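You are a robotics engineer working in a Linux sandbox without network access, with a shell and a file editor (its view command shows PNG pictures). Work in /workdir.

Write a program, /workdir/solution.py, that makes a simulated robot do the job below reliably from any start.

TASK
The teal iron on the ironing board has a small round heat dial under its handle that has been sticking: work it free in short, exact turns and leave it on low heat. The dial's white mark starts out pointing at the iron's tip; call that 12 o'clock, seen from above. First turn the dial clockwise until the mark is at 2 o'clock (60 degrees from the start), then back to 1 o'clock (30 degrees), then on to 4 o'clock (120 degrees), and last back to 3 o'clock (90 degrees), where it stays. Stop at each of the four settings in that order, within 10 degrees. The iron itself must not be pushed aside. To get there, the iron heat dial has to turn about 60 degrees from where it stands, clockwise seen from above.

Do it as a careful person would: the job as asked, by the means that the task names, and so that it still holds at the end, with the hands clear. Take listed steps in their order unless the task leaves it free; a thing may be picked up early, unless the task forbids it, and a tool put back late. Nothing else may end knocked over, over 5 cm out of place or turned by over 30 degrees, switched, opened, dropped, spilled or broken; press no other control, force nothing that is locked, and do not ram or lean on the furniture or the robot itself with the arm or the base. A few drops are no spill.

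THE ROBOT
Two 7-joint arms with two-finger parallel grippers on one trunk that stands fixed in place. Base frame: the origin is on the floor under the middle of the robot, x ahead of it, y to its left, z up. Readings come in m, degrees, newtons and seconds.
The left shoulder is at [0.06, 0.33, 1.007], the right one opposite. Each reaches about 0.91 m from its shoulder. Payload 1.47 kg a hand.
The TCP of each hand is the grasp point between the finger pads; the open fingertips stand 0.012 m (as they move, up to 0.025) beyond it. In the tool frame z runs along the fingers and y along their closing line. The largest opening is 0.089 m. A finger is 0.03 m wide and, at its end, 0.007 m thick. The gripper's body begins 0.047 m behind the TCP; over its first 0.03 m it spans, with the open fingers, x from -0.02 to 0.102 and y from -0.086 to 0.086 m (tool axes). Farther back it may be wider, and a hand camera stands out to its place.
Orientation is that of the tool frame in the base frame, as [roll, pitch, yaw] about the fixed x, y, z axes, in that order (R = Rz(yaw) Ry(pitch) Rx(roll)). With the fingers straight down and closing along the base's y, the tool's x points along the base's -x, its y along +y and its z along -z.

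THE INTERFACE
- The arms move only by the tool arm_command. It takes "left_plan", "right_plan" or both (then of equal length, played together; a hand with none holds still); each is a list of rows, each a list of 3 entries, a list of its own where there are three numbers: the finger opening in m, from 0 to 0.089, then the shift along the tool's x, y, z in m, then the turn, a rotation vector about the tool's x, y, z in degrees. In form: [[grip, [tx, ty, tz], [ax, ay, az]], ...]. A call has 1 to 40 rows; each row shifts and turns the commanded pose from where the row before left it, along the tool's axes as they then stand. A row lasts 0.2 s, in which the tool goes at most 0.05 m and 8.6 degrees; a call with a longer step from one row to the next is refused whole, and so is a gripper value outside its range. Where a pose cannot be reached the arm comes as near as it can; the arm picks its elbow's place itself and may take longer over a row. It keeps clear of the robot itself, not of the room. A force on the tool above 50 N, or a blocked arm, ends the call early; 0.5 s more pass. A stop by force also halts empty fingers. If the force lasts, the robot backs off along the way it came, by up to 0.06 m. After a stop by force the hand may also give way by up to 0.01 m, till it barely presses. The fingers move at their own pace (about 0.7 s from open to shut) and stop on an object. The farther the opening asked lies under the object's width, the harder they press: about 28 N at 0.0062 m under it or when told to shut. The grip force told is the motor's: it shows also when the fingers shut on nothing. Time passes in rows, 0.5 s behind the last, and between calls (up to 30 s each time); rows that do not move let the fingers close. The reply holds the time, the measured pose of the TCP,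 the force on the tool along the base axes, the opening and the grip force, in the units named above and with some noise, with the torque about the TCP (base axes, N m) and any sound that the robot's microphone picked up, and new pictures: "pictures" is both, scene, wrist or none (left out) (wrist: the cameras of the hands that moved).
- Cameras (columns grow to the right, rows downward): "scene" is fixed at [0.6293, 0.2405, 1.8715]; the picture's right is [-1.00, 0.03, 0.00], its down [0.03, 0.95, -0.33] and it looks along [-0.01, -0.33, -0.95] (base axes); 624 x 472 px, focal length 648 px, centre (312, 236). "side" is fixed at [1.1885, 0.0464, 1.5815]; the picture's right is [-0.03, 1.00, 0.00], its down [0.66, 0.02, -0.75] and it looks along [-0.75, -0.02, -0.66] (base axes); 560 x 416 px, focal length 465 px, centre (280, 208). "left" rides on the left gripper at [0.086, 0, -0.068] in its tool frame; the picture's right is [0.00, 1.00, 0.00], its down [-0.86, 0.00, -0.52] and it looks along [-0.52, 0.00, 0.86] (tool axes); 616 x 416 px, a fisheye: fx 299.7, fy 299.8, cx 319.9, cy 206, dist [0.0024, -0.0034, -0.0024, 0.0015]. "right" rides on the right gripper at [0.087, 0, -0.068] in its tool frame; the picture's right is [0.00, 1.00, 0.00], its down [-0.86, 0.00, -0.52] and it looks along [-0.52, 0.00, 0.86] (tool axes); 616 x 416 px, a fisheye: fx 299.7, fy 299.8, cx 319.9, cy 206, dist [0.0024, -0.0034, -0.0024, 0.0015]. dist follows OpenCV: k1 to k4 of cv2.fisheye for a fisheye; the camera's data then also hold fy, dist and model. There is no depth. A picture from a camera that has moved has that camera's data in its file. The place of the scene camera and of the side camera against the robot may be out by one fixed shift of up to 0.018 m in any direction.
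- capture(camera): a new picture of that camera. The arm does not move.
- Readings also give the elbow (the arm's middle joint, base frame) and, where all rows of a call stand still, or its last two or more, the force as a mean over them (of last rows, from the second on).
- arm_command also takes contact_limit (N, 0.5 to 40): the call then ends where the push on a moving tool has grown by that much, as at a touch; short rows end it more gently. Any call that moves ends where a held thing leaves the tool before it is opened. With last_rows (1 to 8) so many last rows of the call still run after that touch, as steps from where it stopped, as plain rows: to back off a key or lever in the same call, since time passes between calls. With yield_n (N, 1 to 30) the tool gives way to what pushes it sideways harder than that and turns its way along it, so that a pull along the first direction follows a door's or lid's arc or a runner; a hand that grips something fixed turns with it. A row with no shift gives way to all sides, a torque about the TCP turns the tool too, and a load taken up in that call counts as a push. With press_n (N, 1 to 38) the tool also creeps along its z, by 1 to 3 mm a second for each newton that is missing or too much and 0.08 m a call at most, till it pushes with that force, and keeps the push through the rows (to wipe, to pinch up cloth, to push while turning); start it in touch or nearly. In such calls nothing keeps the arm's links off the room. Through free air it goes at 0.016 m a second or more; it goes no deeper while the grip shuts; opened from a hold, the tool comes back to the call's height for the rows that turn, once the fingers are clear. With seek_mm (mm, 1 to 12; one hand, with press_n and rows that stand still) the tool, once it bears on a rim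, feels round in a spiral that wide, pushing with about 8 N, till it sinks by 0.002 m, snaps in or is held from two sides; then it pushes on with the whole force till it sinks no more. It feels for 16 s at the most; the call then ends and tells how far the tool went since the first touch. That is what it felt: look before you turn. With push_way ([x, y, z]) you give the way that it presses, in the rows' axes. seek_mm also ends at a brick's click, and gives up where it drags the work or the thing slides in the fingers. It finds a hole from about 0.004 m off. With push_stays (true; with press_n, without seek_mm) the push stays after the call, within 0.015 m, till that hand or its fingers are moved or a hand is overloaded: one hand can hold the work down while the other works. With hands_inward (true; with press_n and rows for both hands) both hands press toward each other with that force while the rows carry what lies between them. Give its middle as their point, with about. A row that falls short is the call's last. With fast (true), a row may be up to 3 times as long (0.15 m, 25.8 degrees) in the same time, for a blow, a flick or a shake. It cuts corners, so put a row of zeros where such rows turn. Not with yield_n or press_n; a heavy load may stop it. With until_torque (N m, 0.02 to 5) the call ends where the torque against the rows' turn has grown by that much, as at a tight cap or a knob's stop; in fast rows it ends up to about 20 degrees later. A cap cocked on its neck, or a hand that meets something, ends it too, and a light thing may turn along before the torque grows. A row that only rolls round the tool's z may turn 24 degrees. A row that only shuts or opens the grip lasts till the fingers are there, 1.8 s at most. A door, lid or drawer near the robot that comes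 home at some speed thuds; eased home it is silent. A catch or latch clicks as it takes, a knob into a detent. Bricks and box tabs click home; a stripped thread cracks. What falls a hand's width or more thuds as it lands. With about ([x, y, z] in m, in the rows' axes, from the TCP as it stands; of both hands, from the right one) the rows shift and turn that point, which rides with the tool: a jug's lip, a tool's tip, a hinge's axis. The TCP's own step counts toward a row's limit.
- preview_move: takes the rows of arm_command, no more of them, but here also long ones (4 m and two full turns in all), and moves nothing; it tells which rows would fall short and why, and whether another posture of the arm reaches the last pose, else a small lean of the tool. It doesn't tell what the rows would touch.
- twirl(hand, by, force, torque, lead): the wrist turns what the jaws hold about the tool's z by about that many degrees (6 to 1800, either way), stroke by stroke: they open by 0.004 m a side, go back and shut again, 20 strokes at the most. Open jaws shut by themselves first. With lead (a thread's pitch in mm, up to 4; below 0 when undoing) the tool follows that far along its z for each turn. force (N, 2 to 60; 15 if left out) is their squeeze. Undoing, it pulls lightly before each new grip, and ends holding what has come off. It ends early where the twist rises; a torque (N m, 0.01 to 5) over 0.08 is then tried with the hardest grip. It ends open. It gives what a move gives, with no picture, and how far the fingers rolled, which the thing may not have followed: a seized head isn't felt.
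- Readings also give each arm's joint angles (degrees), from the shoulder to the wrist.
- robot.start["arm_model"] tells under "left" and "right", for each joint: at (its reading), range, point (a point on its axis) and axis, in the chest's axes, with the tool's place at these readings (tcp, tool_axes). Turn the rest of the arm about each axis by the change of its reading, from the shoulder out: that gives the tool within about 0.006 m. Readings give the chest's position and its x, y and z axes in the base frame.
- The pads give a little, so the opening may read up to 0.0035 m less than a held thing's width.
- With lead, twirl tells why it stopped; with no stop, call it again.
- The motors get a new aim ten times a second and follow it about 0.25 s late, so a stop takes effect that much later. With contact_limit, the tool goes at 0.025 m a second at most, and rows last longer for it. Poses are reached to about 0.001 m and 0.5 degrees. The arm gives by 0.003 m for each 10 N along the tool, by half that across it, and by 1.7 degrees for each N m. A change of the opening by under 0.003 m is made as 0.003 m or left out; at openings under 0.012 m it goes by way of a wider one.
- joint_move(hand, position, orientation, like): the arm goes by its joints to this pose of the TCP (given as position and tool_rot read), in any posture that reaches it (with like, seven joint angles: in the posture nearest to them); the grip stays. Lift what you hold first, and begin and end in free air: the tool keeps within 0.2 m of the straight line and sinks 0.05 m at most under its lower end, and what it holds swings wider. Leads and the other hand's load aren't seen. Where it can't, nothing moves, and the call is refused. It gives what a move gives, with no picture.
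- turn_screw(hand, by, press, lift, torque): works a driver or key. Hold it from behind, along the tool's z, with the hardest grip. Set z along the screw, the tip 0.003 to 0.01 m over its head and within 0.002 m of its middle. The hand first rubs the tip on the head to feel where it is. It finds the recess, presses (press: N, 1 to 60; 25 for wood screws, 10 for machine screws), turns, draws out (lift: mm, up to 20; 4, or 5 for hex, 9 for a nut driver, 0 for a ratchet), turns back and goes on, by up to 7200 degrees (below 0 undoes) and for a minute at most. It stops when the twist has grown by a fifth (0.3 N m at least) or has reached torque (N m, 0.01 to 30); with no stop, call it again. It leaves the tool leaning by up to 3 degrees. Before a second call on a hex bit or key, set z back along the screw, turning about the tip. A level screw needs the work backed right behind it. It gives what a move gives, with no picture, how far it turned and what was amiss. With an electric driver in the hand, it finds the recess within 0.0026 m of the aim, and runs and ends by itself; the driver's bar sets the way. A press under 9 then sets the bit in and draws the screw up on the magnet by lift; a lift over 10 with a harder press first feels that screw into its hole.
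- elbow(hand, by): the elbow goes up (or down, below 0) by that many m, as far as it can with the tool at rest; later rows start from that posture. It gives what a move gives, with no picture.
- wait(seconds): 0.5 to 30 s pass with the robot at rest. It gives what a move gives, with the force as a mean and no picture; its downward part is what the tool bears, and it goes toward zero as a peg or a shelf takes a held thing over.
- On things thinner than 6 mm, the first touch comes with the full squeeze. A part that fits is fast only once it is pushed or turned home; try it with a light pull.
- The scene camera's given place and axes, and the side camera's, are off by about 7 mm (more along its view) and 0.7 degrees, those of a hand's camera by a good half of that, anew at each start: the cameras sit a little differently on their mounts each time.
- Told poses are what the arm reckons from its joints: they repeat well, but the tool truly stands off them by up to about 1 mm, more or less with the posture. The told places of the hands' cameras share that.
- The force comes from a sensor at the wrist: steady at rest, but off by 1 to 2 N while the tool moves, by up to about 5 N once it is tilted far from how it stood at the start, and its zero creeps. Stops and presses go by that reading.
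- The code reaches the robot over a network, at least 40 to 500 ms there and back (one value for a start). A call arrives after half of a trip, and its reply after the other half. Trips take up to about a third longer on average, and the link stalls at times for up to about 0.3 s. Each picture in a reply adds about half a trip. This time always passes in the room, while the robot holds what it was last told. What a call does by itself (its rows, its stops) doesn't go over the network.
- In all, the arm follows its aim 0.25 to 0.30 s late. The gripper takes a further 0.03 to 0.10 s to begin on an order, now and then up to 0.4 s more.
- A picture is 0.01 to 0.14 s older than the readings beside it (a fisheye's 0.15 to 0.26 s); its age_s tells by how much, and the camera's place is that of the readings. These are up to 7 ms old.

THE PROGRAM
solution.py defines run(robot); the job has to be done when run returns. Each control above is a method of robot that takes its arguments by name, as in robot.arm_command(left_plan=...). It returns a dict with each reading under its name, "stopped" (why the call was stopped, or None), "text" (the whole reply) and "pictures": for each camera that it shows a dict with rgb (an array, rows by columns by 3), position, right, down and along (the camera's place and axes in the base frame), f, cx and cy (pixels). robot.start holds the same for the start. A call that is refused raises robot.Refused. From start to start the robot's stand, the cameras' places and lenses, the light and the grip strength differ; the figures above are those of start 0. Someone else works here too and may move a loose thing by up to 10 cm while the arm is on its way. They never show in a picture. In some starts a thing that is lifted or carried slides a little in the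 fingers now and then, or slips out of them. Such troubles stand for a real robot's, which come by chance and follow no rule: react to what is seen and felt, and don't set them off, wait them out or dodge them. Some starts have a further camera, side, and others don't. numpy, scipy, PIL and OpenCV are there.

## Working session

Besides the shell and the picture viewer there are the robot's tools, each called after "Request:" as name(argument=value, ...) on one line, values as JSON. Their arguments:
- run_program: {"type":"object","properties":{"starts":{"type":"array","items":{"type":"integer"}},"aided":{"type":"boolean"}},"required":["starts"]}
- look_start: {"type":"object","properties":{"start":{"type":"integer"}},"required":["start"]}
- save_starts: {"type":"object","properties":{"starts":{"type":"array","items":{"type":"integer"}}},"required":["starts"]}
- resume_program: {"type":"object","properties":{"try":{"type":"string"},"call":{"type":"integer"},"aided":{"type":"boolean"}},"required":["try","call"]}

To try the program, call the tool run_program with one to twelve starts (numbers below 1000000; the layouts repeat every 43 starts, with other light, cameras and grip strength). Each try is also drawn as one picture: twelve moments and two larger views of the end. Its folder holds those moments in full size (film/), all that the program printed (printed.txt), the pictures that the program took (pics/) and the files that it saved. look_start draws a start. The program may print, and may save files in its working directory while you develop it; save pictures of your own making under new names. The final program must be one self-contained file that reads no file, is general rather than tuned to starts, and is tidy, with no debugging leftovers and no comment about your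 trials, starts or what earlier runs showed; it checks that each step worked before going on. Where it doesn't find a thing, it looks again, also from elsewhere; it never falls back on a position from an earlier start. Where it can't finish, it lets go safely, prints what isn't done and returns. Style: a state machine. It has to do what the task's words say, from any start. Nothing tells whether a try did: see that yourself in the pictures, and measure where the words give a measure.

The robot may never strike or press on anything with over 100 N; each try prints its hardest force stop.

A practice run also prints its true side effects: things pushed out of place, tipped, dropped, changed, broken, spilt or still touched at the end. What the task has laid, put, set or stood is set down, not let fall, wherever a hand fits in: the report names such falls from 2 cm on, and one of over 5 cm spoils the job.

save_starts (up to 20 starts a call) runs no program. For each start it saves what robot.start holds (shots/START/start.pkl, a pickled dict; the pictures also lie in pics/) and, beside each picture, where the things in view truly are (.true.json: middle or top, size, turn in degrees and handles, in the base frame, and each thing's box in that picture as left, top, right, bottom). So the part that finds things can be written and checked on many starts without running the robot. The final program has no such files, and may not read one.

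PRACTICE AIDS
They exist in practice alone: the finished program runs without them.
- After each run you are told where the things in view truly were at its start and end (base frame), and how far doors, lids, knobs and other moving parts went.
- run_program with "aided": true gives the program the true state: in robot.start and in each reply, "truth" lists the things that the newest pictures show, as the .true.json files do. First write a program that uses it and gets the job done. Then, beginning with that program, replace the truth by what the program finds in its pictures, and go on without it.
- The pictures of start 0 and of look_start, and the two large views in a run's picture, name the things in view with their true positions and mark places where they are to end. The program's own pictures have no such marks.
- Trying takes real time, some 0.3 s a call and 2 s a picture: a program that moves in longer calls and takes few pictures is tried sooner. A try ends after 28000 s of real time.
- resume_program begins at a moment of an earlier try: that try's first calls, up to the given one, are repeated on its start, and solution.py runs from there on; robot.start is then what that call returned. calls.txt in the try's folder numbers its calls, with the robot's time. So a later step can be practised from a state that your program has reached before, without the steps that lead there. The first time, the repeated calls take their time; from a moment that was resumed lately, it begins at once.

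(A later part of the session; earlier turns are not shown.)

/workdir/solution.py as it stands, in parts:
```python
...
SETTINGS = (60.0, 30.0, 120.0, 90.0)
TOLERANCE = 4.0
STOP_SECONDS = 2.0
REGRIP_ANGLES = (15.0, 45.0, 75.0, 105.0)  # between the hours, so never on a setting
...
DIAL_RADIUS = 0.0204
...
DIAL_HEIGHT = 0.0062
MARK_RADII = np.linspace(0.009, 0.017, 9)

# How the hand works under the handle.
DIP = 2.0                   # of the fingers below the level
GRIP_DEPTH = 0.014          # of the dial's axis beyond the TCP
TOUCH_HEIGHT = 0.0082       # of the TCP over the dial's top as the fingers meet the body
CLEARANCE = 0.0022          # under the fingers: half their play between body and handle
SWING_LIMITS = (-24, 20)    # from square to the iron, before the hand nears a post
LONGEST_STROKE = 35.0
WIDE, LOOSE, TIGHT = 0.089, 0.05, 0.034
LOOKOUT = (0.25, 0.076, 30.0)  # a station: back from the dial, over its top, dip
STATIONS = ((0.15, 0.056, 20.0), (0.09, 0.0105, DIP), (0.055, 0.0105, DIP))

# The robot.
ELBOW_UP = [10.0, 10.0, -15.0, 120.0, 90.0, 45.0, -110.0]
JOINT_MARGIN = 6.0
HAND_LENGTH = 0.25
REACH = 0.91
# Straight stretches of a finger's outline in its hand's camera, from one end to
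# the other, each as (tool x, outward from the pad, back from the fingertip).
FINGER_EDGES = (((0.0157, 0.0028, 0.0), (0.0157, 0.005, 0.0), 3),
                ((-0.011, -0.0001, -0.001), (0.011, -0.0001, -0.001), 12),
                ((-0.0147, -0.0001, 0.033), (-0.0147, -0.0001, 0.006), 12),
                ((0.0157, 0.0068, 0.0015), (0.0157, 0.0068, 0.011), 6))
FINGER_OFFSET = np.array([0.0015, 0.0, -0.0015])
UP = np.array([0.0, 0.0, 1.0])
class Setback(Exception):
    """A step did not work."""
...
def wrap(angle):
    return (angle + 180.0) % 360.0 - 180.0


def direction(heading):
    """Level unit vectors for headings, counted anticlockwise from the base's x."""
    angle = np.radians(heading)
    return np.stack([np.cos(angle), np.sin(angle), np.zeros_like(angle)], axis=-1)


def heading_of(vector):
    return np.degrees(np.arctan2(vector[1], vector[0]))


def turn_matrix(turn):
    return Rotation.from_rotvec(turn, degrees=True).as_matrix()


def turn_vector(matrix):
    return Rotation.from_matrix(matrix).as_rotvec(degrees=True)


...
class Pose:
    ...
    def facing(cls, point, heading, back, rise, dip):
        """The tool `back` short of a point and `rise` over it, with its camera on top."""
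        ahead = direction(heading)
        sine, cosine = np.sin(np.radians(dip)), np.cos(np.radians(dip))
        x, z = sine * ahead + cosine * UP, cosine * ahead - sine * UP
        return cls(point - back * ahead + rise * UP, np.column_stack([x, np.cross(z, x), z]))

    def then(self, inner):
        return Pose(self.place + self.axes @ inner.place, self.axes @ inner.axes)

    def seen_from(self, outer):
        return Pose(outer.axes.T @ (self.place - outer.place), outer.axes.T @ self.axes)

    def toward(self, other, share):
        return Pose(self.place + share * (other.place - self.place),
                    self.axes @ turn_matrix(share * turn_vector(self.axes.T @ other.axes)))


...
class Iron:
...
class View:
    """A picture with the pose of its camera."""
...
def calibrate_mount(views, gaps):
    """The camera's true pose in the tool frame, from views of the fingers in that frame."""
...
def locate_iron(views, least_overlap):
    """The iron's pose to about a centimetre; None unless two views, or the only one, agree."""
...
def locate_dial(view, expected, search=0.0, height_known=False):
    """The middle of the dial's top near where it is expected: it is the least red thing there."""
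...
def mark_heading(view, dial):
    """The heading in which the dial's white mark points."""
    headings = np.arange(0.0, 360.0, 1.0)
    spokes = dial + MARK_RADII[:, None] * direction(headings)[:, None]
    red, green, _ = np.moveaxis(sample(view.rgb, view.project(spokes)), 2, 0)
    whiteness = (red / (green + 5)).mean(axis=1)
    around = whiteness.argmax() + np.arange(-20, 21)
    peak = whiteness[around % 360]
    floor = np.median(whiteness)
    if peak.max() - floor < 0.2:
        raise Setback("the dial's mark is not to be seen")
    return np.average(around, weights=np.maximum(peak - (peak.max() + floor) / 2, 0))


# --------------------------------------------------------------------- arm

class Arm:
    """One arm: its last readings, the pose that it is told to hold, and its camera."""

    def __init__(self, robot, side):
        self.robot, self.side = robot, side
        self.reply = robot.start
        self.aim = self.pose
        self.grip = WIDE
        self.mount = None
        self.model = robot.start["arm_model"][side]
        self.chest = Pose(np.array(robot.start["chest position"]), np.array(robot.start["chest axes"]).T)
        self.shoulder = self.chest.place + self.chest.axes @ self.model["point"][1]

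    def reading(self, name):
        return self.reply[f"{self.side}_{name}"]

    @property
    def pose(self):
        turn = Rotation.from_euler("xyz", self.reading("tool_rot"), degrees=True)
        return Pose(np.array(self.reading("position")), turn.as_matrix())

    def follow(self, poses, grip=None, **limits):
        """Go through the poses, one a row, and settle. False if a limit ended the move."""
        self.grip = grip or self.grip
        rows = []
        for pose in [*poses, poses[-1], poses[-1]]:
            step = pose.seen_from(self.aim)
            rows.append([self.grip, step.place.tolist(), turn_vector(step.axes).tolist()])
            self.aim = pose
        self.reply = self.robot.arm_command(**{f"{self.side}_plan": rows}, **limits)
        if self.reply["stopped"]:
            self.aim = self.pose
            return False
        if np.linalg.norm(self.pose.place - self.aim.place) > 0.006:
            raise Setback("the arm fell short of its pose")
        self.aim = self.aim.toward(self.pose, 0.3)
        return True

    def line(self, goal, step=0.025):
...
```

```bash
cd /workdir && cp solution.py sol_part.py && python3 - <<'EOF'
s=open('solution.py').read()
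head=s[:s.index('# --------------------------------------------------------------------- arm')]
head=head.replace('''MARK_RADII = np.linspace(0.009, 0.017, 9)
''','''MARK_RADII = np.linspace(0.009, 0.017, 9)
MARK_HEIGHT = 0.0026  # over the rim of the dial's top
''')
head=head.replace('''    spokes = dial + MARK_RADII[:, None] * direction(headings)[:, None]
''','''    spokes = dial + MARK_HEIGHT * UP + MARK_RADII[:, None] * direction(headings)[:, None]
''')
a=head.index('# How the hand works under the handle.')
b=head.index('# Straight stretches')
head=head[:a]+'''# How the hand works under the handle.
DIP = 2.0                   # of the fingers below the level
GRIP_DEPTH = 0.014          # of the dial's axis beyond the TCP
TOUCH_HEIGHT = 0.0082       # of the TCP over the dial's top as the fingers meet the body
CLEARANCE = 0.0022          # under the fingers: half their play between body and handle
SWING_LIMITS = (-24, 20)    # from square to the iron toward its tip, before the hand nears a post
LONGEST_STROKE = 35.0
MOST_TORQUE = 0.3           # N m; more would turn the whole iron
MOST_SHIFT = 0.008          # of the iron, before the hand takes a new approach
WIDE, LOOSE, TIGHT = 0.089, 0.05, 0.034

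# Stations of the hand, each as (back from the dial, over its top, dip).
LOOKOUTS = ((0.25, 0.076, 30.0), (0.28, 0.06, 28.0), (0.22, 0.09, 34.0))
APPROACH = ((0.15, 0.056, 20.0),
            (0.09, TOUCH_HEIGHT + CLEARANCE, DIP),
            (0.055, TOUCH_HEIGHT + CLEARANCE, DIP))

# The robot.
ELBOW_UP = [10.0, 10.0, -15.0, 120.0, 90.0, 45.0, -110.0]
JOINT_MARGIN = 4.0
HAND_LENGTH = 0.25
'''+head[b:]
tail='''# --------------------------------------------------------------------- arm

class Arm:
    """One arm: its last readings, the pose that it is told to hold, and its camera."""

    def __init__(self, robot, side):
        self.robot, self.side = robot, side
        self.reply = robot.start
        self.aim = self.pose
        self.grip = WIDE
        self.mount = View(robot.start["pictures"][side]).pose.seen_from(self.pose)
        self.model = robot.start["arm_model"][side]
        self.chest = Pose(np.array(robot.start["chest position"]), np.array(robot.start["chest axes"]).T)
        self.shoulder = self.chest.place + self.chest.axes @ self.model["point"][1]

    def reading(self, name):
        return self.reply[f"{self.side}_{name}"]

    @property
    def pose(self):
        turn = Rotation.from_euler("xyz", self.reading("tool_rot"), degrees=True)
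        return Pose(np.array(self.reading("position")), turn.as_matrix())

    @property
    def heading(self):
        return heading_of(self.aim.axes[:, 2])

    def _tool_at(self, joints):
        tool = Pose(np.array(self.model["tcp"]), np.array(self.model["tool_axes"]).T)
        links = zip(self.model["axis"], self.model["point"], joints - self.model["at"])
        for axis, point, angle in reversed(list(links)):
            turn = turn_matrix(angle * np.array(axis))
            tool = Pose(point - turn @ point, turn).then(tool)
        return self.chest.then(tool)

    def reaches(self, pose, margin):
        """Whether the arm gets there in its posture: at a joint's end it would swing over."""
        joints = np.array(self.reading("joint angles"))
        low, high = np.array(self.model["range"]).T

        def misses(trial):
            miss = self._tool_at(trial).seen_from(pose)
            return np.concatenate([1000 * miss.place, 4 * turn_vector(miss.axes), 0.01 * (trial - joints)])

        fit = least_squares(misses, joints, max_nfev=30)
        free = (fit.x > np.minimum(low + margin, joints - 1)) & (fit.x < np.maximum(high - margin, joints + 1))
        return free.all() and np.abs(fit.fun[:6]).max() < 0.5

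    def follow(self, poses, **limits):
        """Go through the poses, one a row, and settle. False if a limit ended the move."""
        if not all(self.reaches(pose, JOINT_MARGIN) for pose in poses[::-3]):
            raise Setback("the arm cannot get there in its posture")
        rows = []
        for pose in [*poses, poses[-1], poses[-1]]:
            step = pose.seen_from(self.aim)
            rows.append([self.grip, step.place.tolist(), turn_vector(step.axes).tolist()])
            self.aim = pose
        self.reply = self.robot.arm_command(**{f"{self.side}_plan": rows}, **limits)
        if self.reply["stopped"] or np.linalg.norm(self.pose.place - self.aim.place) > 0.006:
            self.aim = self.pose
            return False
        self.aim = self.aim.toward(self.pose, 0.3)
        return True

    def line(self, goal, step=0.025):
        whole = goal.seen_from(self.aim)
        count = int(max(np.linalg.norm(whole.place) / step, np.linalg.norm(turn_vector(whole.axes)) / 5)) + 1
        return [self.aim.toward(goal, share) for share in np.linspace(0, 1, count + 1)[1:]]

    def go_through(self, poses, **limits):
        if not self.follow(poses, **limits):
            raise Setback(f"the hand fell short: {self.reply['stopped']}")

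    def go(self, goal, **limits):
        self.go_through(self.line(goal), **limits)

    def travel(self, goal):
        """Go by the joints, into a posture with the elbow and wrist above the hand."""
        angles = Rotation.from_matrix(goal.axes).as_euler("xyz", degrees=True)
        self.reply = self.robot.joint_move(hand=self.side, position=goal.place.tolist(),
                                           orientation=angles.tolist(), like=ELBOW_UP)
        self.aim = self.pose
        if self.reply["stopped"] or np.linalg.norm(self.aim.place - goal.place) > 0.01:
            raise Setback("the arm did not get to its lookout")

    def set_grip(self, grip):
        self.grip = grip
        self.go(self.aim)

    def look(self):
        return View(take_picture(self.robot, self.side), self.pose.then(self.mount))


def take_picture(robot, camera):
    return robot.capture(camera=camera)["pictures"][camera]


# ----------------------------------------------------------- state machine

def next_stop(angle, setting, longest):
    """Where a stroke from this angle ends: on the setting, or else between two hours."""
    if abs(setting - angle) <= longest:
        return setting
    way = np.sign(setting - angle)
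    ahead = [stop for stop in REGRIP_ANGLES if 2 * TOLERANCE < way * (stop - angle) <= longest]
    return max(ahead, key=lambda stop: way * stop, default=angle + way * longest)


class DialJob:
    """Each state is a method that does one step, checks it and returns the next state."""

    MOST_SETBACKS = 6
    MOST_STROKES = 24

    def __init__(self, robot):
        self.robot = robot
        self.arms = [Arm(robot, side) for side in ("left", "right")]
        self.arm = None         # the one that does the work
        self.iron = None
        self.flank = None       # 1 or -1: the side of the iron that the hand comes from
        self.entry = 0.0        # the swing at which it comes
        self.stations = []      # those still ahead on its way in
        self.height = None      # of the TCP over the dial's top
        self.home = None        # the dial's place as the hand came in
        self.angle = 0.0        # of the dial, as last read
        self.goal = 0.0         # of the last stroke
        self.settings = list(SETTINGS)
        self.setbacks = self.strokes = 0

    def run(self):
        state = self.find_iron
        while state:
            try:
                state = state()
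            except (Setback, self.robot.Refused) as setback:
                print(f"{state.__name__}: {setback}")
                self.setbacks += 1
                if state == self.give_up:
                    return
                state = self.recover if self.setbacks < self.MOST_SETBACKS else self.give_up

    # Poses. A swing counts from square to the iron, the hand going round toward the tip.

    def station(self, back, rise, dip, swing=None):
        swing = self.entry if swing is None else swing
        return Pose.facing(self.iron.dial, self.iron.tip + self.flank * (90 + swing), back, rise, dip)

    def lookout(self, higher=0.0):
        """Where the hand views the whole iron from: another place after each setback."""
        back, rise, dip = LOOKOUTS[self.setbacks % len(LOOKOUTS)]
        return self.station(back, rise + higher, dip, swing=0.0)

    def at_dial(self, swing):
        return self.station(GRIP_DEPTH, self.height, DIP, swing)

    @property
    def swing(self):
        return self.flank * wrap(self.arm.heading - self.iron.tip) - 90

    def arc(self, swing):
        count = int(abs(swing - self.swing) / 3) + 1
        return [self.at_dial(step) for step in np.linspace(self.swing, swing, count + 1)[1:]]

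    def swing_range(self):
        """The middle and the width of the swing that both the iron and the arm allow."""
        swings = [swing for swing in np.linspace(*SWING_LIMITS, 12)
                  if self.arm.reaches(self.at_dial(swing), 2 * JOINT_MARGIN)]
        if len(swings) < 4:
            raise Setback("the arm has no room to swing about the dial")
        return (swings[0] + swings[-1]) / 2, swings[-1] - swings[0]

    def read_mark(self, view, dial):
        """The dial's angle. Until the first stroke, the mark shows best where the tip is."""
        mark = mark_heading(view, dial)
        if not self.strokes:
            if abs(wrap(self.iron.tip - mark)) > 10:
                raise Setback("the mark does not point at the iron's tip")
            self.iron.tip = mark
        return wrap(self.iron.tip - mark)

    def back_away(self):
        """Let go, draw the fingers straight out from under the handle, and rise."""
        arm = self.arm
        arm.set_grip(LOOSE)
        if np.linalg.norm(arm.aim.place - self.iron.dial) < 0.08:
            arm.go(Pose(arm.aim.place - 0.075 * direction(arm.heading), arm.aim.axes), contact_limit=4)
        arm.go(self.lookout(), contact_limit=4)

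    # Finding the iron

    def find_iron(self):
        iron = locate_iron([View(take_picture(self.robot, camera))
                            for camera in self.robot.start["pictures"]], 0.5)
        if not iron:
            return self.look_around
        self.iron = iron
        return self.go_to_lookout

    def look_around(self):
        """Raise the hands' cameras and turn them to either side."""
        for yaw in (0.0, 30.0, -30.0):
            views = [View(take_picture(self.robot, "scene"))]
            for arm in self.arms:
                rest = arm.aim
                turn = turn_matrix(yaw * UP) @ turn_matrix([0.0, -15.0, 0.0])
                raised = Pose(rest.place + 0.04 * UP, turn @ rest.axes)
                if arm.reaches(raised, 2 * JOINT_MARGIN):
                    arm.go(raised)
                    views.append(arm.look())
                    arm.go(rest)
            iron = locate_iron(views, 0.45)
            if iron:
                self.iron = iron
                return self.go_to_lookout
        raise Setback("the iron is not to be seen")

    def go_to_lookout(self):
        """Take the hand and the iron's side that leave the wrist nearest to its shoulder."""
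        def stretch(choice):
            arm, flank = choice
            wrist = self.iron.dial - HAND_LENGTH * direction(self.iron.tip + flank * 90)
            return np.linalg.norm(wrist - arm.shoulder)

        arm, self.flank = min(itertools.product([self.arm] if self.arm else self.arms, (1, -1)), key=stretch)
        arm.travel(self.lookout(higher=0.05))
        self.arm = arm
        return self.sight_iron

    def sight_iron(self):
        self.iron = self.iron_in(self.arm.look())
        self.arm.go(self.lookout(), contact_limit=4)
        return self.calibrate

    def iron_in(self, view):
        iron = locate_iron([view], 0.7)
        if not iron or abs(wrap(iron.tip - self.iron.tip)) > 60:
            raise Setback("the iron is not before the hand")
        return iron

    def calibrate(self):
        """Find how the camera sits on the hand, from the fingers against the board."""
        views, gaps = [], []
        for grip in (WIDE, LOOSE):
            self.arm.set_grip(grip)
            picture = take_picture(self.robot, self.arm.side)
            views.append(View(picture, View(picture).pose.seen_from(self.arm.pose)))
            gaps.append(self.arm.reading("finger_gap"))
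        self.arm.mount = calibrate_mount(views, gaps)
        return self.sight_dial

    def sight_dial(self):
        view = self.arm.look()
        iron = self.iron_in(view)
        self.iron = Iron(locate_dial(view, iron.dial, search=0.024), iron.tip)
        self.angle = self.goal = self.read_mark(view, self.iron.dial)
        return self.plan_approach if self.settings else self.check_result

    # Getting the fingers round the dial

    def plan_approach(self):
        self.height = TOUCH_HEIGHT + CLEARANCE
        self.entry = self.swing_range()[0]
        self.stations = list(APPROACH)
        return self.approach

    def approach(self):
        """Go one station nearer, and see that the dial is still where it was."""
        self.arm.go(self.station(*self.stations.pop(0)), contact_limit=3)
        view = self.arm.look()
        dial = locate_dial(view, self.iron.dial, search=0.006)
        if np.linalg.norm(dial - self.iron.dial) > 0.008 or abs(self.read_mark(view, dial) - self.angle) > 10:
            raise Setback("the iron has been moved")
        self.iron.dial = dial
        return self.approach if self.stations else self.enter

    def enter(self):
        self.arm.go(self.at_dial(self.entry), contact_limit=2)
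        self.home = self.iron.dial
        return self.feel_height

    def feel_height(self):
        """Sink till the fingers touch the iron's body, then rise just clear of it."""
        arm = self.arm
        deepest = Pose(arm.aim.place - 3 * CLEARANCE * UP, arm.aim.axes)
        touched = not arm.follow(arm.line(deepest, step=0.0007), contact_limit=1.5)
        height = arm.pose.place[2] - self.iron.dial[2]
        if touched and abs(height - TOUCH_HEIGHT) < CLEARANCE:
            self.height = height + CLEARANCE
        arm.go(self.at_dial(self.entry))
        if not touched:
            raise Setback("the iron's body is not under the fingers")
        return self.read_dial

    # Turning the dial

    def read_dial(self):
        view = self.arm.look()
        dial = locate_dial(view, self.iron.dial, height_known=True)
        if np.linalg.norm(dial - self.home) > MOST_SHIFT:
            raise Setback("the iron is shifting")
        if np.linalg.norm(dial - self.iron.dial) > 0.0015:
            self.iron.dial = dial
        angle = self.read_mark(view, dial)
        if not min(self.angle, self.goal) - 10 < angle < max(self.angle, self.goal) + 10:
            raise Setback("the mark is not where the stroke can have left it")
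        self.angle = angle
        if abs(angle - self.settings[0]) <= TOLERANCE:
            return self.stop_on_setting
        return self.wind_up if self.strokes < self.MOST_STROKES else self.give_up

    def stop_on_setting(self):
        self.robot.wait(seconds=STOP_SECONDS)
        print(f"Stopped on {self.settings.pop(0):.0f} degrees: the mark reads {self.angle:.1f}.")
        return self.wind_up if self.settings else self.withdraw

    def wind_up(self):
        """Swing the open fingers to where the next stroke begins."""
        middle, width = self.swing_range()
        self.goal = next_stop(self.angle, self.settings[0], min(width, LONGEST_STROKE))
        self.arm.go_through(self.arc(middle + self.flank * (self.goal - self.angle) / 2), contact_limit=2)
        return self.grip_dial

    def grip_dial(self):
        self.arm.set_grip(TIGHT)
        if abs(self.arm.reading("finger_gap") - 2 * DIAL_RADIUS) > 0.004:
            raise Setback("the fingers do not hold the dial")
        return self.turn_dial

    def turn_dial(self):
        self.strokes += 1
        self.arm.go_through(self.arc(self.swing - self.flank * (self.goal - self.angle)),
                            until_torque=MOST_TORQUE)
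        return self.release_dial

    def release_dial(self):
        self.arm.set_grip(LOOSE)
        if self.arm.reading("finger_gap") < LOOSE - 0.004:
            raise Setback("the fingers did not open")
        return self.read_dial

    # Ending

    def withdraw(self):
        self.arm.go_through(self.arc(self.entry), contact_limit=2)
        self.back_away()
        return self.sight_dial

    def check_result(self):
        if abs(self.angle - SETTINGS[-1]) > 1.5 * TOLERANCE:
            self.settings = [SETTINGS[-1]]
            raise Setback("the dial has not stayed on its last setting")
        shift = np.linalg.norm(self.iron.dial - self.home)
        print(f"Done: the mark reads {self.angle:.1f} degrees, and the iron has shifted by {1000 * shift:.0f} mm.")
        return None

    def recover(self):
        if self.arm:
            self.back_away()
        return self.find_iron

    def give_up(self):
        left = ", ".join(f"{setting:.0f}" for setting in self.settings)
        print(f"Not done: the stops at {left} degrees." if left else "Not done: the last check of the dial.")
        if self.arm:
            self.back_away()
        return None


def run(robot):
    DialJob(robot).run()
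'''
open('solution.py','w').write(head+tail)
EOF
python3 -c "import solution" && python3 -m pyflakes solution.py; wc -l solution.py
```

```text
738 solution.py
python3.13: No module named pyflakes
```

Request:
run_program(starts=[100])

```text
start 100: the program ran to its end; ended at 150 s after 76 calls; force stops 0; side effects: none; picture: runs/007_start100/film.png
truly, at the start (base frame, m): iron heat dial middle [0.793, 0.076, 0.939], turned to 0.0 degrees (shut 0.0, open 270.0); iron middle [0.783, 0.066, 0.936], turned 45.0 degrees
truly, at the end (base frame, m): iron heat dial middle [0.793, 0.076, 0.939], turned to 90.1 degrees (shut 0.0, open 270.0); iron middle [0.783, 0.065, 0.936], turned 45.0 degrees; ironing board middle [0.389, 0.459, 0.439], turned 135.0 degrees; linen cloth middle [0.332, 0.517, 0.88], its own corners [[0.357, 0.281, 0.88], [0.559, 0.48, 0.88], [0.308, 0.743, 0.88], [0.106, 0.544, 0.88]], 100% lying open
truly, parts that move: iron heat dial turns from 0 (shut) to 270 (open) degrees: 0 at the start, 0 to 118.9 on the way, 90.1 at the end
Stopped on 60 degrees: the mark reads 59.7.
Stopped on 30 degrees: the mark reads 29.8.
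Stopped on 120 degrees: the mark reads 118.8.
Stopped on 90 degrees: the mark reads 89.7.
Done: the mark reads 91.6 degrees, and the iron has shifted by 3 mm.
```

View /workdir/runs/007_start100/film.png

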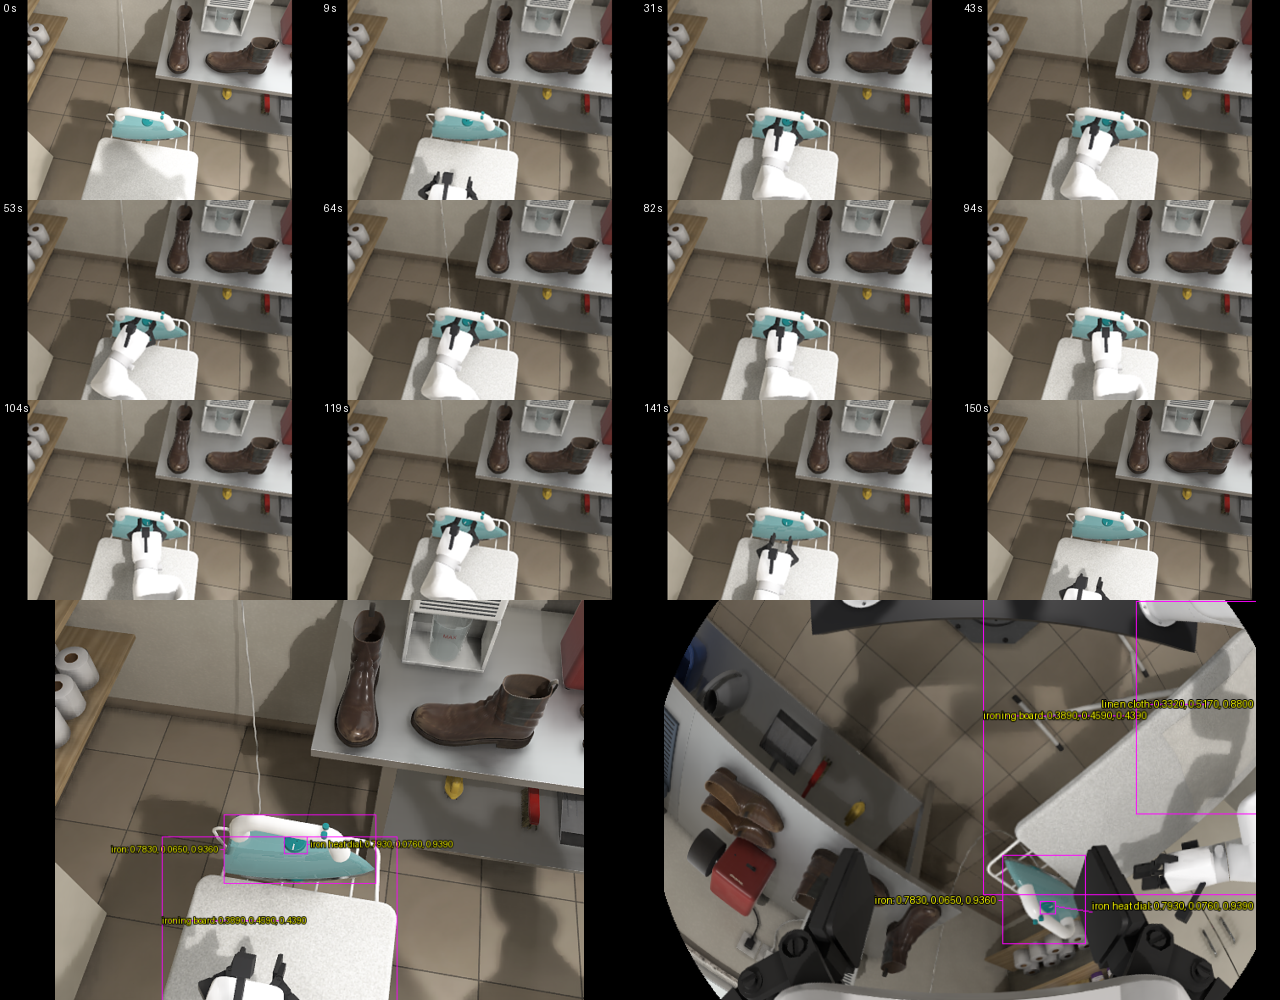

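```bash
cd /workdir && cat runs/007_start100/calls.txt | tr '\n' ';' && ls runs/007_start100/pics | tr '\n' ' ' && cat runs/007_start100/pics/$(ls runs/007_start100/pics | grep json | tail -1)
```

```text
1 0.2 s capture;2 0.5 s capture;3 0.9 s capture;4 1.3 s capture;5 4.9 s joint_move;6 5.2 s capture;7 9.3 s arm_command;8 10.7 s arm_command;9 11.0 s capture;10 12.9 s arm_command;11 13.2 s capture;12 13.9 s capture;13 19.5 s arm_command;14 19.7 s capture;15 24.4 s arm_command;16 24.6 s capture;17 27.4 s arm_command;18 27.7 s capture;19 30.8 s arm_command;20 33.4 s arm_command;21 34.7 s arm_command;22 35.0 s capture;23 37.1 s arm_command;24 38.7 s arm_command;25 41.2 s arm_command;26 42.8 s arm_command;27 43.1 s capture;28 46.3 s arm_command;29 48.2 s arm_command;30 51.6 s arm_command;31 53.3 s arm_command;32 53.5 s capture;33 56.7 s arm_command;34 58.5 s arm_command;35 61.5 s arm_command;36 63.9 s arm_command;37 64.2 s capture;38 67.2 s wait;39 69.4 s arm_command;40 71.0 s arm_command;41 74.4 s arm_command;42 76.1 s arm_command;43 76.3 s capture;44 79.2 s wait;45 81.8 s arm_command;46 83.9 s arm_command;47 86.3 s arm_command;48 88.0 s arm_command;49 88.2 s capture;50 91.7 s arm_command;51 93.8 s arm_command;52 97.1 s arm_command;53 98.7 s arm_command;54 99.0 s capture;55 102.7 s arm_command;56 104.5 s arm_command;57 107.8 s arm_command;58 109.3 s arm_command;59 109.6 s capture;60 112.7 s arm_command;61 114.3 s arm_command;62 116.8 s arm_command;63 118.4 s arm_command;64 118.7 s capture;65 121.6 s wait;66 123.7 s arm_command;67 125.3 s arm_command;68 128.6 s arm_command;69 130.2 s arm_command;70 130.5 s capture;71 133.4 s wait;72 135.6 s arm_command;73 137.0 s arm_command;74 141.3 s arm_command;75 149.5 s arm_command;76 149.8 s capture;000_left.json 000_left.png 000_right.json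 000_right.png 000_scene.json 000_scene.png 000_side.json 000_side.png 001_scene.json 001_scene.png 002_right.json 002_right.png 003_left.json 003_left.png 004_side.json 004_side.png 006_left.json 006_left.png 010_left.json 010_left.png 012_left.json 012_left.png 013_left.json 013_left.png 016_left.json 016_left.png 018_left.json 018_left.png 021_left.json 021_left.png 026_left.json 026_left.png 033_left.json 033_left.png 040_left.json 040_left.png 047_left.json 047_left.png 055_left.json 055_left.png 063_left.json 063_left.png 069_left.json 069_left.png 076_left.json 076_left.png 082_left.json 082_left.png 090_left.json 090_left.png 099_left.json 099_left.png {"position": [0.6078, 0.2674, 1.1304], "right": [-0.7164, -0.6977, 0.0007], "down": [-0.6105, 0.6262, -0.4848], "along": [0.3379, -0.3477, -0.8747], "f": 299.7, "cx": 319.9, "cy": 206.0, "fy": 299.8, "dist": [0.0024, -0.0034, -0.0024, 0.0015], "model": "fisheye", "age_s": 0.209}
```

Request:
run_program(starts=[101,102,103,104,105,106,107,108,109,110,111,112])

```text
start 101: the program ran to its end; ended at 135 s after 76 calls; force stops 0; side effects: none; picture: runs/008_start101/film.png
truly, at the start (base frame, m): iron heat dial middle [0.829, 0.041, 0.939], turned to 0.0 degrees (shut 0.0, open 270.0); iron middle [0.818, 0.03, 0.936], turned 45.0 degrees
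truly, at the end (base frame, m): iron heat dial middle [0.829, 0.04, 0.939], turned to 90.1 degrees (shut 0.0, open 270.0); iron middle [0.818, 0.03, 0.936], turned 45.0 degrees; ironing board middle [0.425, 0.424, 0.439], turned 135.0 degrees; linen cloth middle [0.367, 0.482, 0.88], its own corners [[0.392, 0.245, 0.88], [0.594, 0.444, 0.88], [0.344, 0.707, 0.88], [0.142, 0.509, 0.88]], 100% lying open
truly, parts that move: iron heat dial turns from 0 (shut) to 270 (open) degrees: 0 at the start, 0 to 116.3 on the way, 90.1 at the end
Stopped on 60 degrees: the mark reads 60.1.
Stopped on 30 degrees: the mark reads 29.2.
Stopped on 120 degrees: the mark reads 118.4.
Stopped on 90 degrees: the mark reads 91.5.
Done: the mark reads 90.7 degrees, and the iron has shifted by 3 mm.

start 102: the program ran to its end; ended at 280 s after 128 calls; force stops 0; side effects: none; picture: runs/008_start102/film.png
truly, at the start (base frame, m): iron heat dial middle [0.758, 0.112, 0.939], turned to 0.0 degrees (shut 0.0, open 270.0); iron middle [0.748, 0.101, 0.936], turned 45.0 degrees
truly, at the end (base frame, m): iron heat dial middle [0.754, 0.108, 0.94], turned to 89.5 degrees (shut 0.0, open 270.0); iron middle [0.744, 0.098, 0.936], turned 44.0 degrees; ironing board middle [0.354, 0.495, 0.439], turned 135.0 degrees; linen cloth middle [0.297, 0.553, 0.88], its own corners [[0.321, 0.316, 0.88], [0.524, 0.515, 0.88], [0.273, 0.778, 0.88], [0.071, 0.579, 0.88]], 100% lying open
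truly, parts that move: iron heat dial turns from 0 (shut) to 270 (open) degrees: 0 at the start, 0 to 119.1 on the way, 89.5 at the end
Stopped on 60 degrees: the mark reads 59.9.
Stopped on 30 degrees: the mark reads 28.8.
wind_up: the hand fell short: stopped in row 11 (left hand): the force on the tool changed by as much as was asked; the commanded pose now lies on the row's line, as far along as the tool got
wind_up: the hand fell short: stopped in row 10 (left hand): the force on the tool changed by as much as was asked; the commanded pose now lies on the row's line, as far along as the tool got
Stopped on 120 degrees: the mark reads 120.2.
Stopped on 90 degrees: the mark reads 90.4.
Done: the mark reads 89.8 degrees, and the iron has shifted by 4 mm.

start 103: the program ran to its end; ended at 135 s after 76 calls; force stops 0; side effects: none; picture: runs/008_start103/film.png
truly, at the start (base frame, m): iron heat dial middle [0.793, 0.076, 0.939], turned to 0.0 degrees (shut 0.0, open 270.0); iron middle [0.783, 0.066, 0.936], turned 45.0 degrees
truly, at the end (base frame, m): iron heat dial middle [0.794, 0.076, 0.939], turned to 89.5 degrees (shut 0.0, open 270.0); iron middle [0.783, 0.065, 0.936], turned 45.0 degrees; ironing board middle [0.389, 0.459, 0.439], turned 135.0 degrees; linen cloth middle [0.332, 0.517, 0.88], its own corners [[0.357, 0.281, 0.88], [0.559, 0.48, 0.88], [0.308, 0.743, 0.88], [0.106, 0.544, 0.88]], 100% lying open
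truly, parts that move: iron heat dial turns from 0 (shut) to 270 (open) degrees: 0 at the start, 0 to 118.5 on the way, 89.5 at the end
Stopped on 60 degrees: the mark reads 59.3.
Stopped on 30 degrees: the mark reads 28.6.
Stopped on 120 degrees: the mark reads 119.9.
Stopped on 90 degrees: the mark reads 90.3.
Done: the mark reads 91.6 degrees, and the iron has shifted by 1 mm.

start 104: the program ran to its end; ended at 143 s after 76 calls; force stops 0; side effects: none; picture: runs/008_start104/film.png
truly, at the start (base frame, m): iron heat dial middle [0.829, 0.041, 0.939], turned to 0.0 degrees (shut 0.0, open 270.0); iron middle [0.818, 0.03, 0.936], turned 45.0 degrees
truly, at the end (base frame, m): iron heat dial middle [0.829, 0.04, 0.939], turned to 89.3 degrees (shut 0.0, open 270.0); iron middle [0.819, 0.03, 0.936], turned 45.0 degrees; ironing board middle [0.425, 0.424, 0.439], turned 135.0 degrees; linen cloth middle [0.367, 0.482, 0.88], its own corners [[0.392, 0.245, 0.88], [0.594, 0.444, 0.88], [0.344, 0.707, 0.88], [0.142, 0.509, 0.88]], 100% lying open
truly, parts that move: iron heat dial turns from 0 (shut) to 270 (open) degrees: 0 at the start, 0 to 117.7 on the way, 89.3 at the end
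Stopped on 60 degrees: the mark reads 59.7.
Stopped on 30 degrees: the mark reads 29.6.
Stopped on 120 degrees: the mark reads 118.5.
Stopped on 90 degrees: the mark reads 89.8.
Done: the mark reads 91.3 degrees, and the iron has shifted by 2 mm.

start 105: the program ran to its end; ended at 146 s after 76 calls; force stops 0; side effects: none; picture: runs/008_start105/film.png
truly, at the start (base frame, m): iron heat dial middle [0.758, 0.112, 0.939], turned to 0.0 degrees (shut 0.0, open 270.0); iron middle [0.748, 0.101, 0.936], turned 45.0 degrees
truly, at the end (base frame, m): iron heat dial middle [0.758, 0.111, 0.939], turned to 89.7 degrees (shut 0.0, open 270.0); iron middle [0.748, 0.101, 0.936], turned 45.0 degrees; ironing board middle [0.354, 0.495, 0.439], turned 135.0 degrees; linen cloth middle [0.297, 0.553, 0.88], its own corners [[0.321, 0.316, 0.88], [0.524, 0.515, 0.88], [0.273, 0.778, 0.88], [0.071, 0.579, 0.88]], 100% lying open
truly, parts that move: iron heat dial turns from 0 (shut) to 270 (open) degrees: 0 at the start, 0 to 118.2 on the way, 89.7 at the end
Stopped on 60 degrees: the mark reads 59.5.
Stopped on 30 degrees: the mark reads 28.2.
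Stopped on 120 degrees: the mark reads 119.0.
Stopped on 90 degrees: the mark reads 90.0.
Done: the mark reads 91.2 degrees, and the iron has shifted by 4 mm.

start 106: the program ran to its end; ended at 139 s after 76 calls; force stops 0; side effects: none; picture: runs/008_start106/film.png
truly, at the start (base frame, m): iron heat dial middle [0.793, 0.076, 0.939], turned to 0.0 degrees (shut 0.0, open 270.0); iron middle [0.783, 0.066, 0.936], turned 45.0 degrees
truly, at the end (base frame, m): iron heat dial middle [0.793, 0.076, 0.939], turned to 90.5 degrees (shut 0.0, open 270.0); iron middle [0.783, 0.066, 0.936], turned 44.0 degrees; ironing board middle [0.389, 0.459, 0.439], turned 135.0 degrees; linen cloth middle [0.332, 0.517, 0.88], its own corners [[0.357, 0.281, 0.88], [0.559, 0.48, 0.88], [0.308, 0.743, 0.88], [0.106, 0.544, 0.88]], 100% lying open
truly, parts that move: iron heat dial turns from 0 (shut) to 270 (open) degrees: 0 at the start, 0 to 119.1 on the way, 90.5 at the end
Stopped on 60 degrees: the mark reads 58.5.
Stopped on 30 degrees: the mark reads 30.7.
Stopped on 120 degrees: the mark reads 117.7.
Stopped on 90 degrees: the mark reads 89.3.
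Done: the mark reads 91.3 degrees, and the iron has shifted by 4 mm.

start 107: the program ran to its end; ended at 137 s after 76 calls; force stops 0; side effects: none; picture: runs/008_start107/film.png
truly, at the start (base frame, m): iron heat dial middle [0.829, 0.041, 0.939], turned to 0.0 degrees (shut 0.0, open 270.0); iron middle [0.818, 0.03, 0.936], turned 45.0 degrees
truly, at the end (base frame, m): iron heat dial middle [0.829, 0.041, 0.939], turned to 90.2 degrees (shut 0.0, open 270.0); iron middle [0.818, 0.03, 0.936], turned 44.0 degrees; ironing board middle [0.425, 0.424, 0.439], turned 135.0 degrees; linen cloth middle [0.367, 0.482, 0.88], its own corners [[0.392, 0.245, 0.88], [0.594, 0.444, 0.88], [0.344, 0.707, 0.88], [0.142, 0.509, 0.88]], 100% lying open
truly, parts that move: iron heat dial turns from 0 (shut) to 270 (open) degrees: 0 at the start, 0 to 118.7 on the way, 90.2 at the end
Stopped on 60 degrees: the mark reads 59.8.
Stopped on 30 degrees: the mark reads 26.9.
Stopped on 120 degrees: the mark reads 118.7.
Stopped on 90 degrees: the mark reads 89.8.
Done: the mark reads 92.5 degrees, and the iron has shifted by 3 mm.

start 108: the program ran to its end; ended at 130 s after 76 calls; force stops 0; side effects: none; picture: runs/008_start108/film.png
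truly, at the start (base frame, m): iron heat dial middle [0.758, 0.112, 0.939], turned to 0.0 degrees (shut 0.0, open 270.0); iron middle [0.748, 0.101, 0.936], turned 45.0 degrees
truly, at the end (base frame, m): iron heat dial middle [0.758, 0.111, 0.939], turned to 90.1 degrees (shut 0.0, open 270.0); iron middle [0.748, 0.101, 0.936], turned 45.0 degrees; ironing board middle [0.354, 0.495, 0.439], turned 135.0 degrees; linen cloth middle [0.297, 0.553, 0.88], its own corners [[0.321, 0.316, 0.88], [0.524, 0.515, 0.88], [0.273, 0.778, 0.88], [0.071, 0.579, 0.88]], 100% lying open
truly, parts that move: iron heat dial turns from 0 (shut) to 270 (open) degrees: 0 at the start, 0 to 118.2 on the way, 90.1 at the end
Stopped on 60 degrees: the mark reads 59.5.
Stopped on 30 degrees: the mark reads 28.4.
Stopped on 120 degrees: the mark reads 118.4.
Stopped on 90 degrees: the mark reads 89.9.
Done: the mark reads 91.9 degrees, and the iron has shifted by 3 mm.

start 109: the program ran to its end; ended at 133 s after 76 calls; force stops 0; side effects: none; picture: runs/008_start109/film.png
truly, at the start (base frame, m): iron heat dial middle [0.793, 0.076, 0.939], turned to 0.0 degrees (shut 0.0, open 270.0); iron middle [0.783, 0.066, 0.936], turned 45.0 degrees
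truly, at the end (base frame, m): iron heat dial middle [0.794, 0.076, 0.939], turned to 90.6 degrees (shut 0.0, open 270.0); iron middle [0.783, 0.065, 0.936], turned 45.0 degrees; ironing board middle [0.389, 0.459, 0.439], turned 135.0 degrees; linen cloth middle [0.332, 0.517, 0.88], its own corners [[0.357, 0.281, 0.88], [0.559, 0.48, 0.88], [0.308, 0.743, 0.88], [0.106, 0.544, 0.88]], 100% lying open
truly, parts that move: iron heat dial turns from 0 (shut) to 270 (open) degrees: 0 at the start, 0 to 119.2 on the way, 90.6 at the end
Stopped on 60 degrees: the mark reads 59.1.
Stopped on 30 degrees: the mark reads 28.9.
Stopped on 120 degrees: the mark reads 118.5.
Stopped on 90 degrees: the mark reads 89.6.
Done: the mark reads 92.6 degrees, and the iron has shifted by 4 mm.

start 110: the program ran to its end; ended at 131 s after 76 calls; force stops 0; side effects: none; picture: runs/008_start110/film.png
truly, at the start (base frame, m): iron heat dial middle [0.829, 0.041, 0.939], turned to 0.0 degrees (shut 0.0, open 270.0); iron middle [0.818, 0.03, 0.936], turned 45.0 degrees
truly, at the end (base frame, m): iron heat dial middle [0.829, 0.04, 0.939], turned to 90.7 degrees (shut 0.0, open 270.0); iron middle [0.818, 0.029, 0.936], turned 45.0 degrees; ironing board middle [0.425, 0.424, 0.439], turned 135.0 degrees; linen cloth middle [0.367, 0.482, 0.88], its own corners [[0.392, 0.245, 0.88], [0.594, 0.444, 0.88], [0.344, 0.707, 0.88], [0.142, 0.509, 0.88]], 100% lying open
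truly, parts that move: iron heat dial turns from 0 (shut) to 270 (open) degrees: 0 at the start, 0 to 117.7 on the way, 90.7 at the end
Stopped on 60 degrees: the mark reads 59.4.
Stopped on 30 degrees: the mark reads 30.3.
Stopped on 120 degrees: the mark reads 117.1.
Stopped on 90 degrees: the mark reads 89.7.
Done: the mark reads 91.8 degrees, and the iron has shifted by 3 mm.

start 111: the program ran to its end; ended at 139 s after 76 calls; force stops 0; side effects: none; picture: runs/008_start111/film.png
truly, at the start (base frame, m): iron heat dial middle [0.758, 0.112, 0.939], turned to 0.0 degrees (shut 0.0, open 270.0); iron middle [0.748, 0.101, 0.936], turned 45.0 degrees
truly, at the end (base frame, m): iron heat dial middle [0.758, 0.111, 0.939], turned to 90.1 degrees (shut 0.0, open 270.0); iron middle [0.748, 0.1, 0.936], turned 45.0 degrees; ironing board middle [0.354, 0.495, 0.439], turned 135.0 degrees; linen cloth middle [0.297, 0.553, 0.88], its own corners [[0.321, 0.316, 0.88], [0.524, 0.515, 0.88], [0.273, 0.778, 0.88], [0.071, 0.579, 0.88]], 100% lying open
truly, parts that move: iron heat dial turns from 0 (shut) to 270 (open) degrees: 0 at the start, 0 to 118.2 on the way, 90.1 at the end
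Stopped on 60 degrees: the mark reads 60.0.
Stopped on 30 degrees: the mark reads 28.9.
Stopped on 120 degrees: the mark reads 118.9.
Stopped on 90 degrees: the mark reads 90.3.
Done: the mark reads 91.5 degrees, and the iron has shifted by 1 mm.

start 112: the program ran to its end; ended at 142 s after 76 calls; force stops 0; side effects: none; picture: runs/008_start112/film.png
truly, at the start (base frame, m): iron heat dial middle [0.793, 0.076, 0.939], turned to 0.0 degrees (shut 0.0, open 270.0); iron middle [0.783, 0.066, 0.936], turned 45.0 degrees
truly, at the end (base frame, m): iron heat dial middle [0.794, 0.076, 0.939], turned to 89.5 degrees (shut 0.0, open 270.0); iron middle [0.783, 0.065, 0.936], turned 45.0 degrees; ironing board middle [0.389, 0.459, 0.439], turned 135.0 degrees; linen cloth middle [0.332, 0.517, 0.88], its own corners [[0.357, 0.281, 0.88], [0.559, 0.48, 0.88], [0.308, 0.743, 0.88], [0.106, 0.544, 0.88]], 100% lying open
truly, parts that move: iron heat dial turns from 0 (shut) to 270 (open) degrees: 0 at the start, 0 to 118.3 on the way, 89.5 at the end
Stopped on 60 degrees: the mark reads 59.0.
Stopped on 30 degrees: the mark reads 27.0.
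Stopped on 120 degrees: the mark reads 119.7.
Stopped on 90 degrees: the mark reads 90.5.
Done: the mark reads 90.2 degrees, and the iron has shifted by 3 mm.
```

View /workdir/runs/008_start102/film.png

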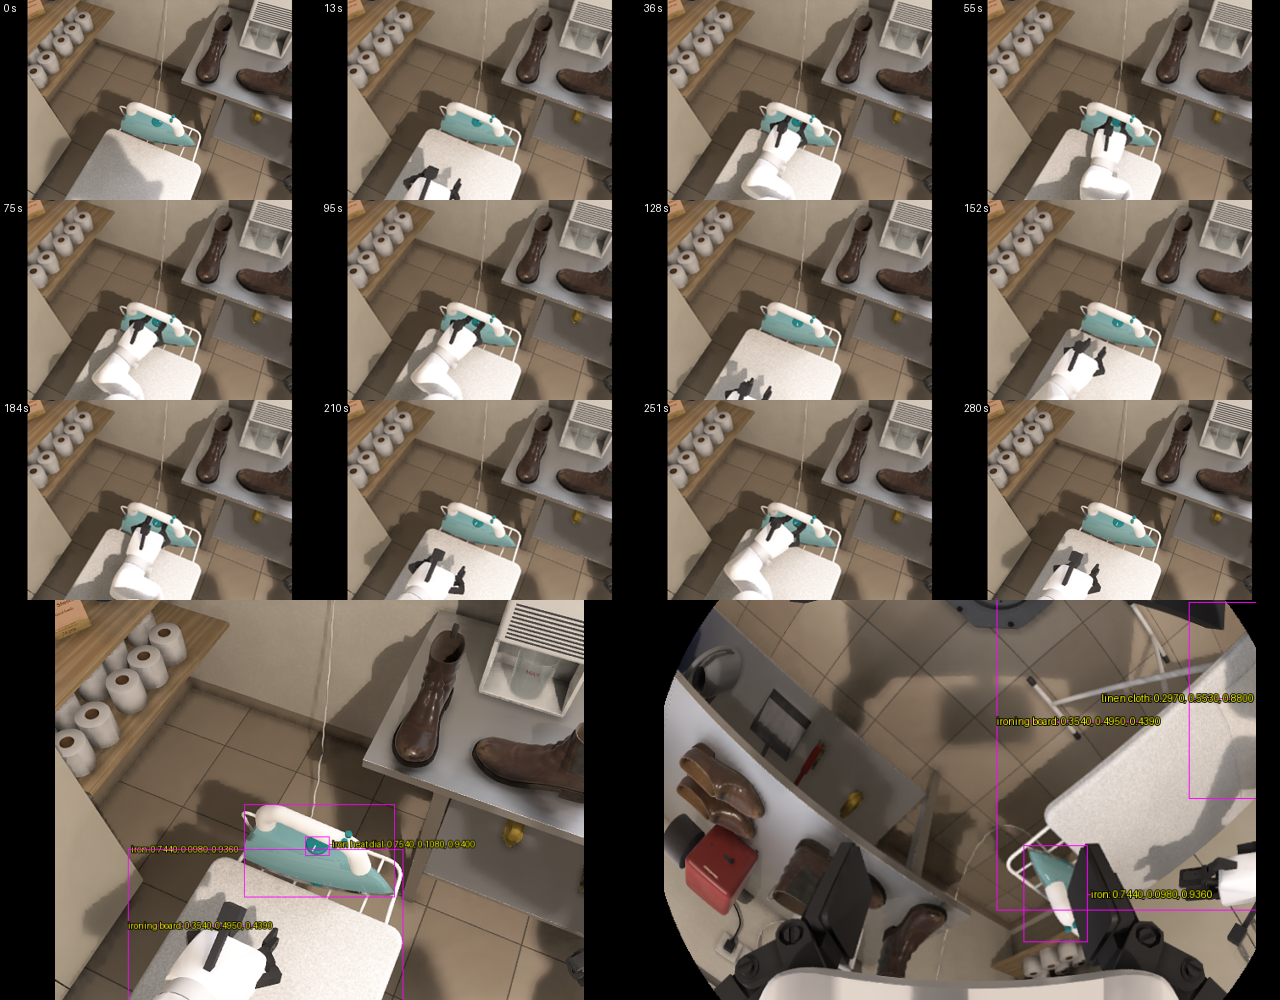

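```bash
cd /workdir && cat runs/008_start102/calls.txt | tr '\n' ';' && ls runs/008_start102/pics | grep png | tr '\n' ' '; ls runs/008_start102
```

```text
1 0.3 s capture;2 0.9 s capture;3 1.6 s capture;4 2.2 s capture;5 6.3 s joint_move;6 6.8 s capture;7 11.2 s arm_command;8 12.8 s arm_command;9 13.2 s capture;10 15.4 s arm_command;11 15.8 s capture;12 16.9 s capture;13 23.2 s arm_command;14 23.6 s capture;15 28.5 s arm_command;16 28.9 s capture;17 32.0 s arm_command;18 32.5 s capture;19 35.9 s arm_command;20 38.1 s arm_command;21 39.7 s arm_command;22 40.1 s capture;23 42.5 s arm_command;24 44.9 s arm_command;25 47.5 s arm_command;26 49.3 s arm_command;27 49.7 s capture;28 53.2 s arm_command;29 55.1 s arm_command;30 58.6 s arm_command;31 60.4 s arm_command;32 60.8 s capture;33 64.4 s arm_command;34 66.7 s arm_command;35 69.1 s arm_command;36 70.9 s arm_command;37 71.3 s capture;38 74.5 s wait;39 76.7 s arm_command;40 78.5 s arm_command;41 82.0 s arm_command;42 83.8 s arm_command;43 84.2 s capture;44 87.4 s wait;45 89.8 s arm_command;46 92.1 s arm_command;47 95.5 s arm_command;48 98.1 s arm_command;49 98.5 s capture;50 101.9 s arm_command;51 103.7 s arm_command;52 107.2 s arm_command;53 108.9 s arm_command;54 109.4 s capture;55 113.0 s arm_command;56 114.6 s arm_command;57 119.0 s arm_command;58 128.4 s arm_command;59 128.8 s capture;60 129.4 s capture;61 130.1 s capture;62 130.7 s capture;63 133.5 s joint_move;64 133.9 s capture;65 138.4 s arm_command;66 140.4 s arm_command;67 140.9 s capture;68 143.1 s arm_command;69 143.5 s capture;70 144.5 s capture;71 151.6 s arm_command;72 152.0 s capture;73 156.9 s arm_command;74 157.4 s capture;75 160.5 s arm_command;76 160.9 s capture;77 164.4 s arm_command;78 166.8 s arm_command;79 168.4 s arm_command;80 168.8 s capture;81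 171.8 s arm_command;82 174.1 s arm_command;83 177.8 s arm_command;84 179.5 s arm_command;85 180.0 s capture;86 183.7 s arm_command;87 185.3 s arm_command;88 189.7 s arm_command;89 197.3 s arm_command;90 197.7 s capture;91 198.4 s capture;92 199.0 s capture;93 199.7 s capture;94 202.7 s joint_move;95 203.2 s capture;96 207.9 s arm_command;97 209.8 s arm_command;98 210.3 s capture;99 212.5 s arm_command;100 212.9 s capture;101 214.1 s capture;102 219.2 s arm_command;103 219.6 s capture;104 224.5 s arm_command;105 224.9 s capture;106 228.2 s arm_command;107 228.7 s capture;108 232.1 s arm_command;109 234.3 s arm_command;110 235.8 s arm_command;111 236.3 s capture;112 238.6 s arm_command;113 240.9 s arm_command;114 243.5 s arm_command;115 245.3 s arm_command;116 245.7 s capture;117 248.9 s wait;118 251.3 s arm_command;119 253.6 s arm_command;120 257.3 s arm_command;121 259.5 s arm_command;122 259.9 s capture;123 263.1 s wait;124 265.5 s arm_command;125 267.1 s arm_command;126 271.5 s arm_command;127 279.1 s arm_command;128 279.6 s capture;000_left.png 000_right.png 000_scene.png 000_side.png 001_scene.png 002_right.png 003_left.png 004_side.png 007_left.png 011_left.png 013_left.png 014_left.png 017_left.png 020_left.png 022_left.png 027_left.png 034_left.png 041_left.png 047_left.png 055_left.png 063_left.png 070_left.png 077_scene.png 078_right.png 079_left.png 080_side.png 082_left.png 086_left.png 088_left.png 089_left.png 092_left.png 094_left.png 097_left.png 101_left.png 107_left.png 114_scene.png 115_right.png 116_left.png 117_side.png 119_left.png 123_left.png 125_left.png 126_left.png 128_left.png 131_left.png 133_left.png 137_left.png 143_left.png 150_left.png 157_left.png calls.txt
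film
film.png
pics
printed.txt
solution.py
```

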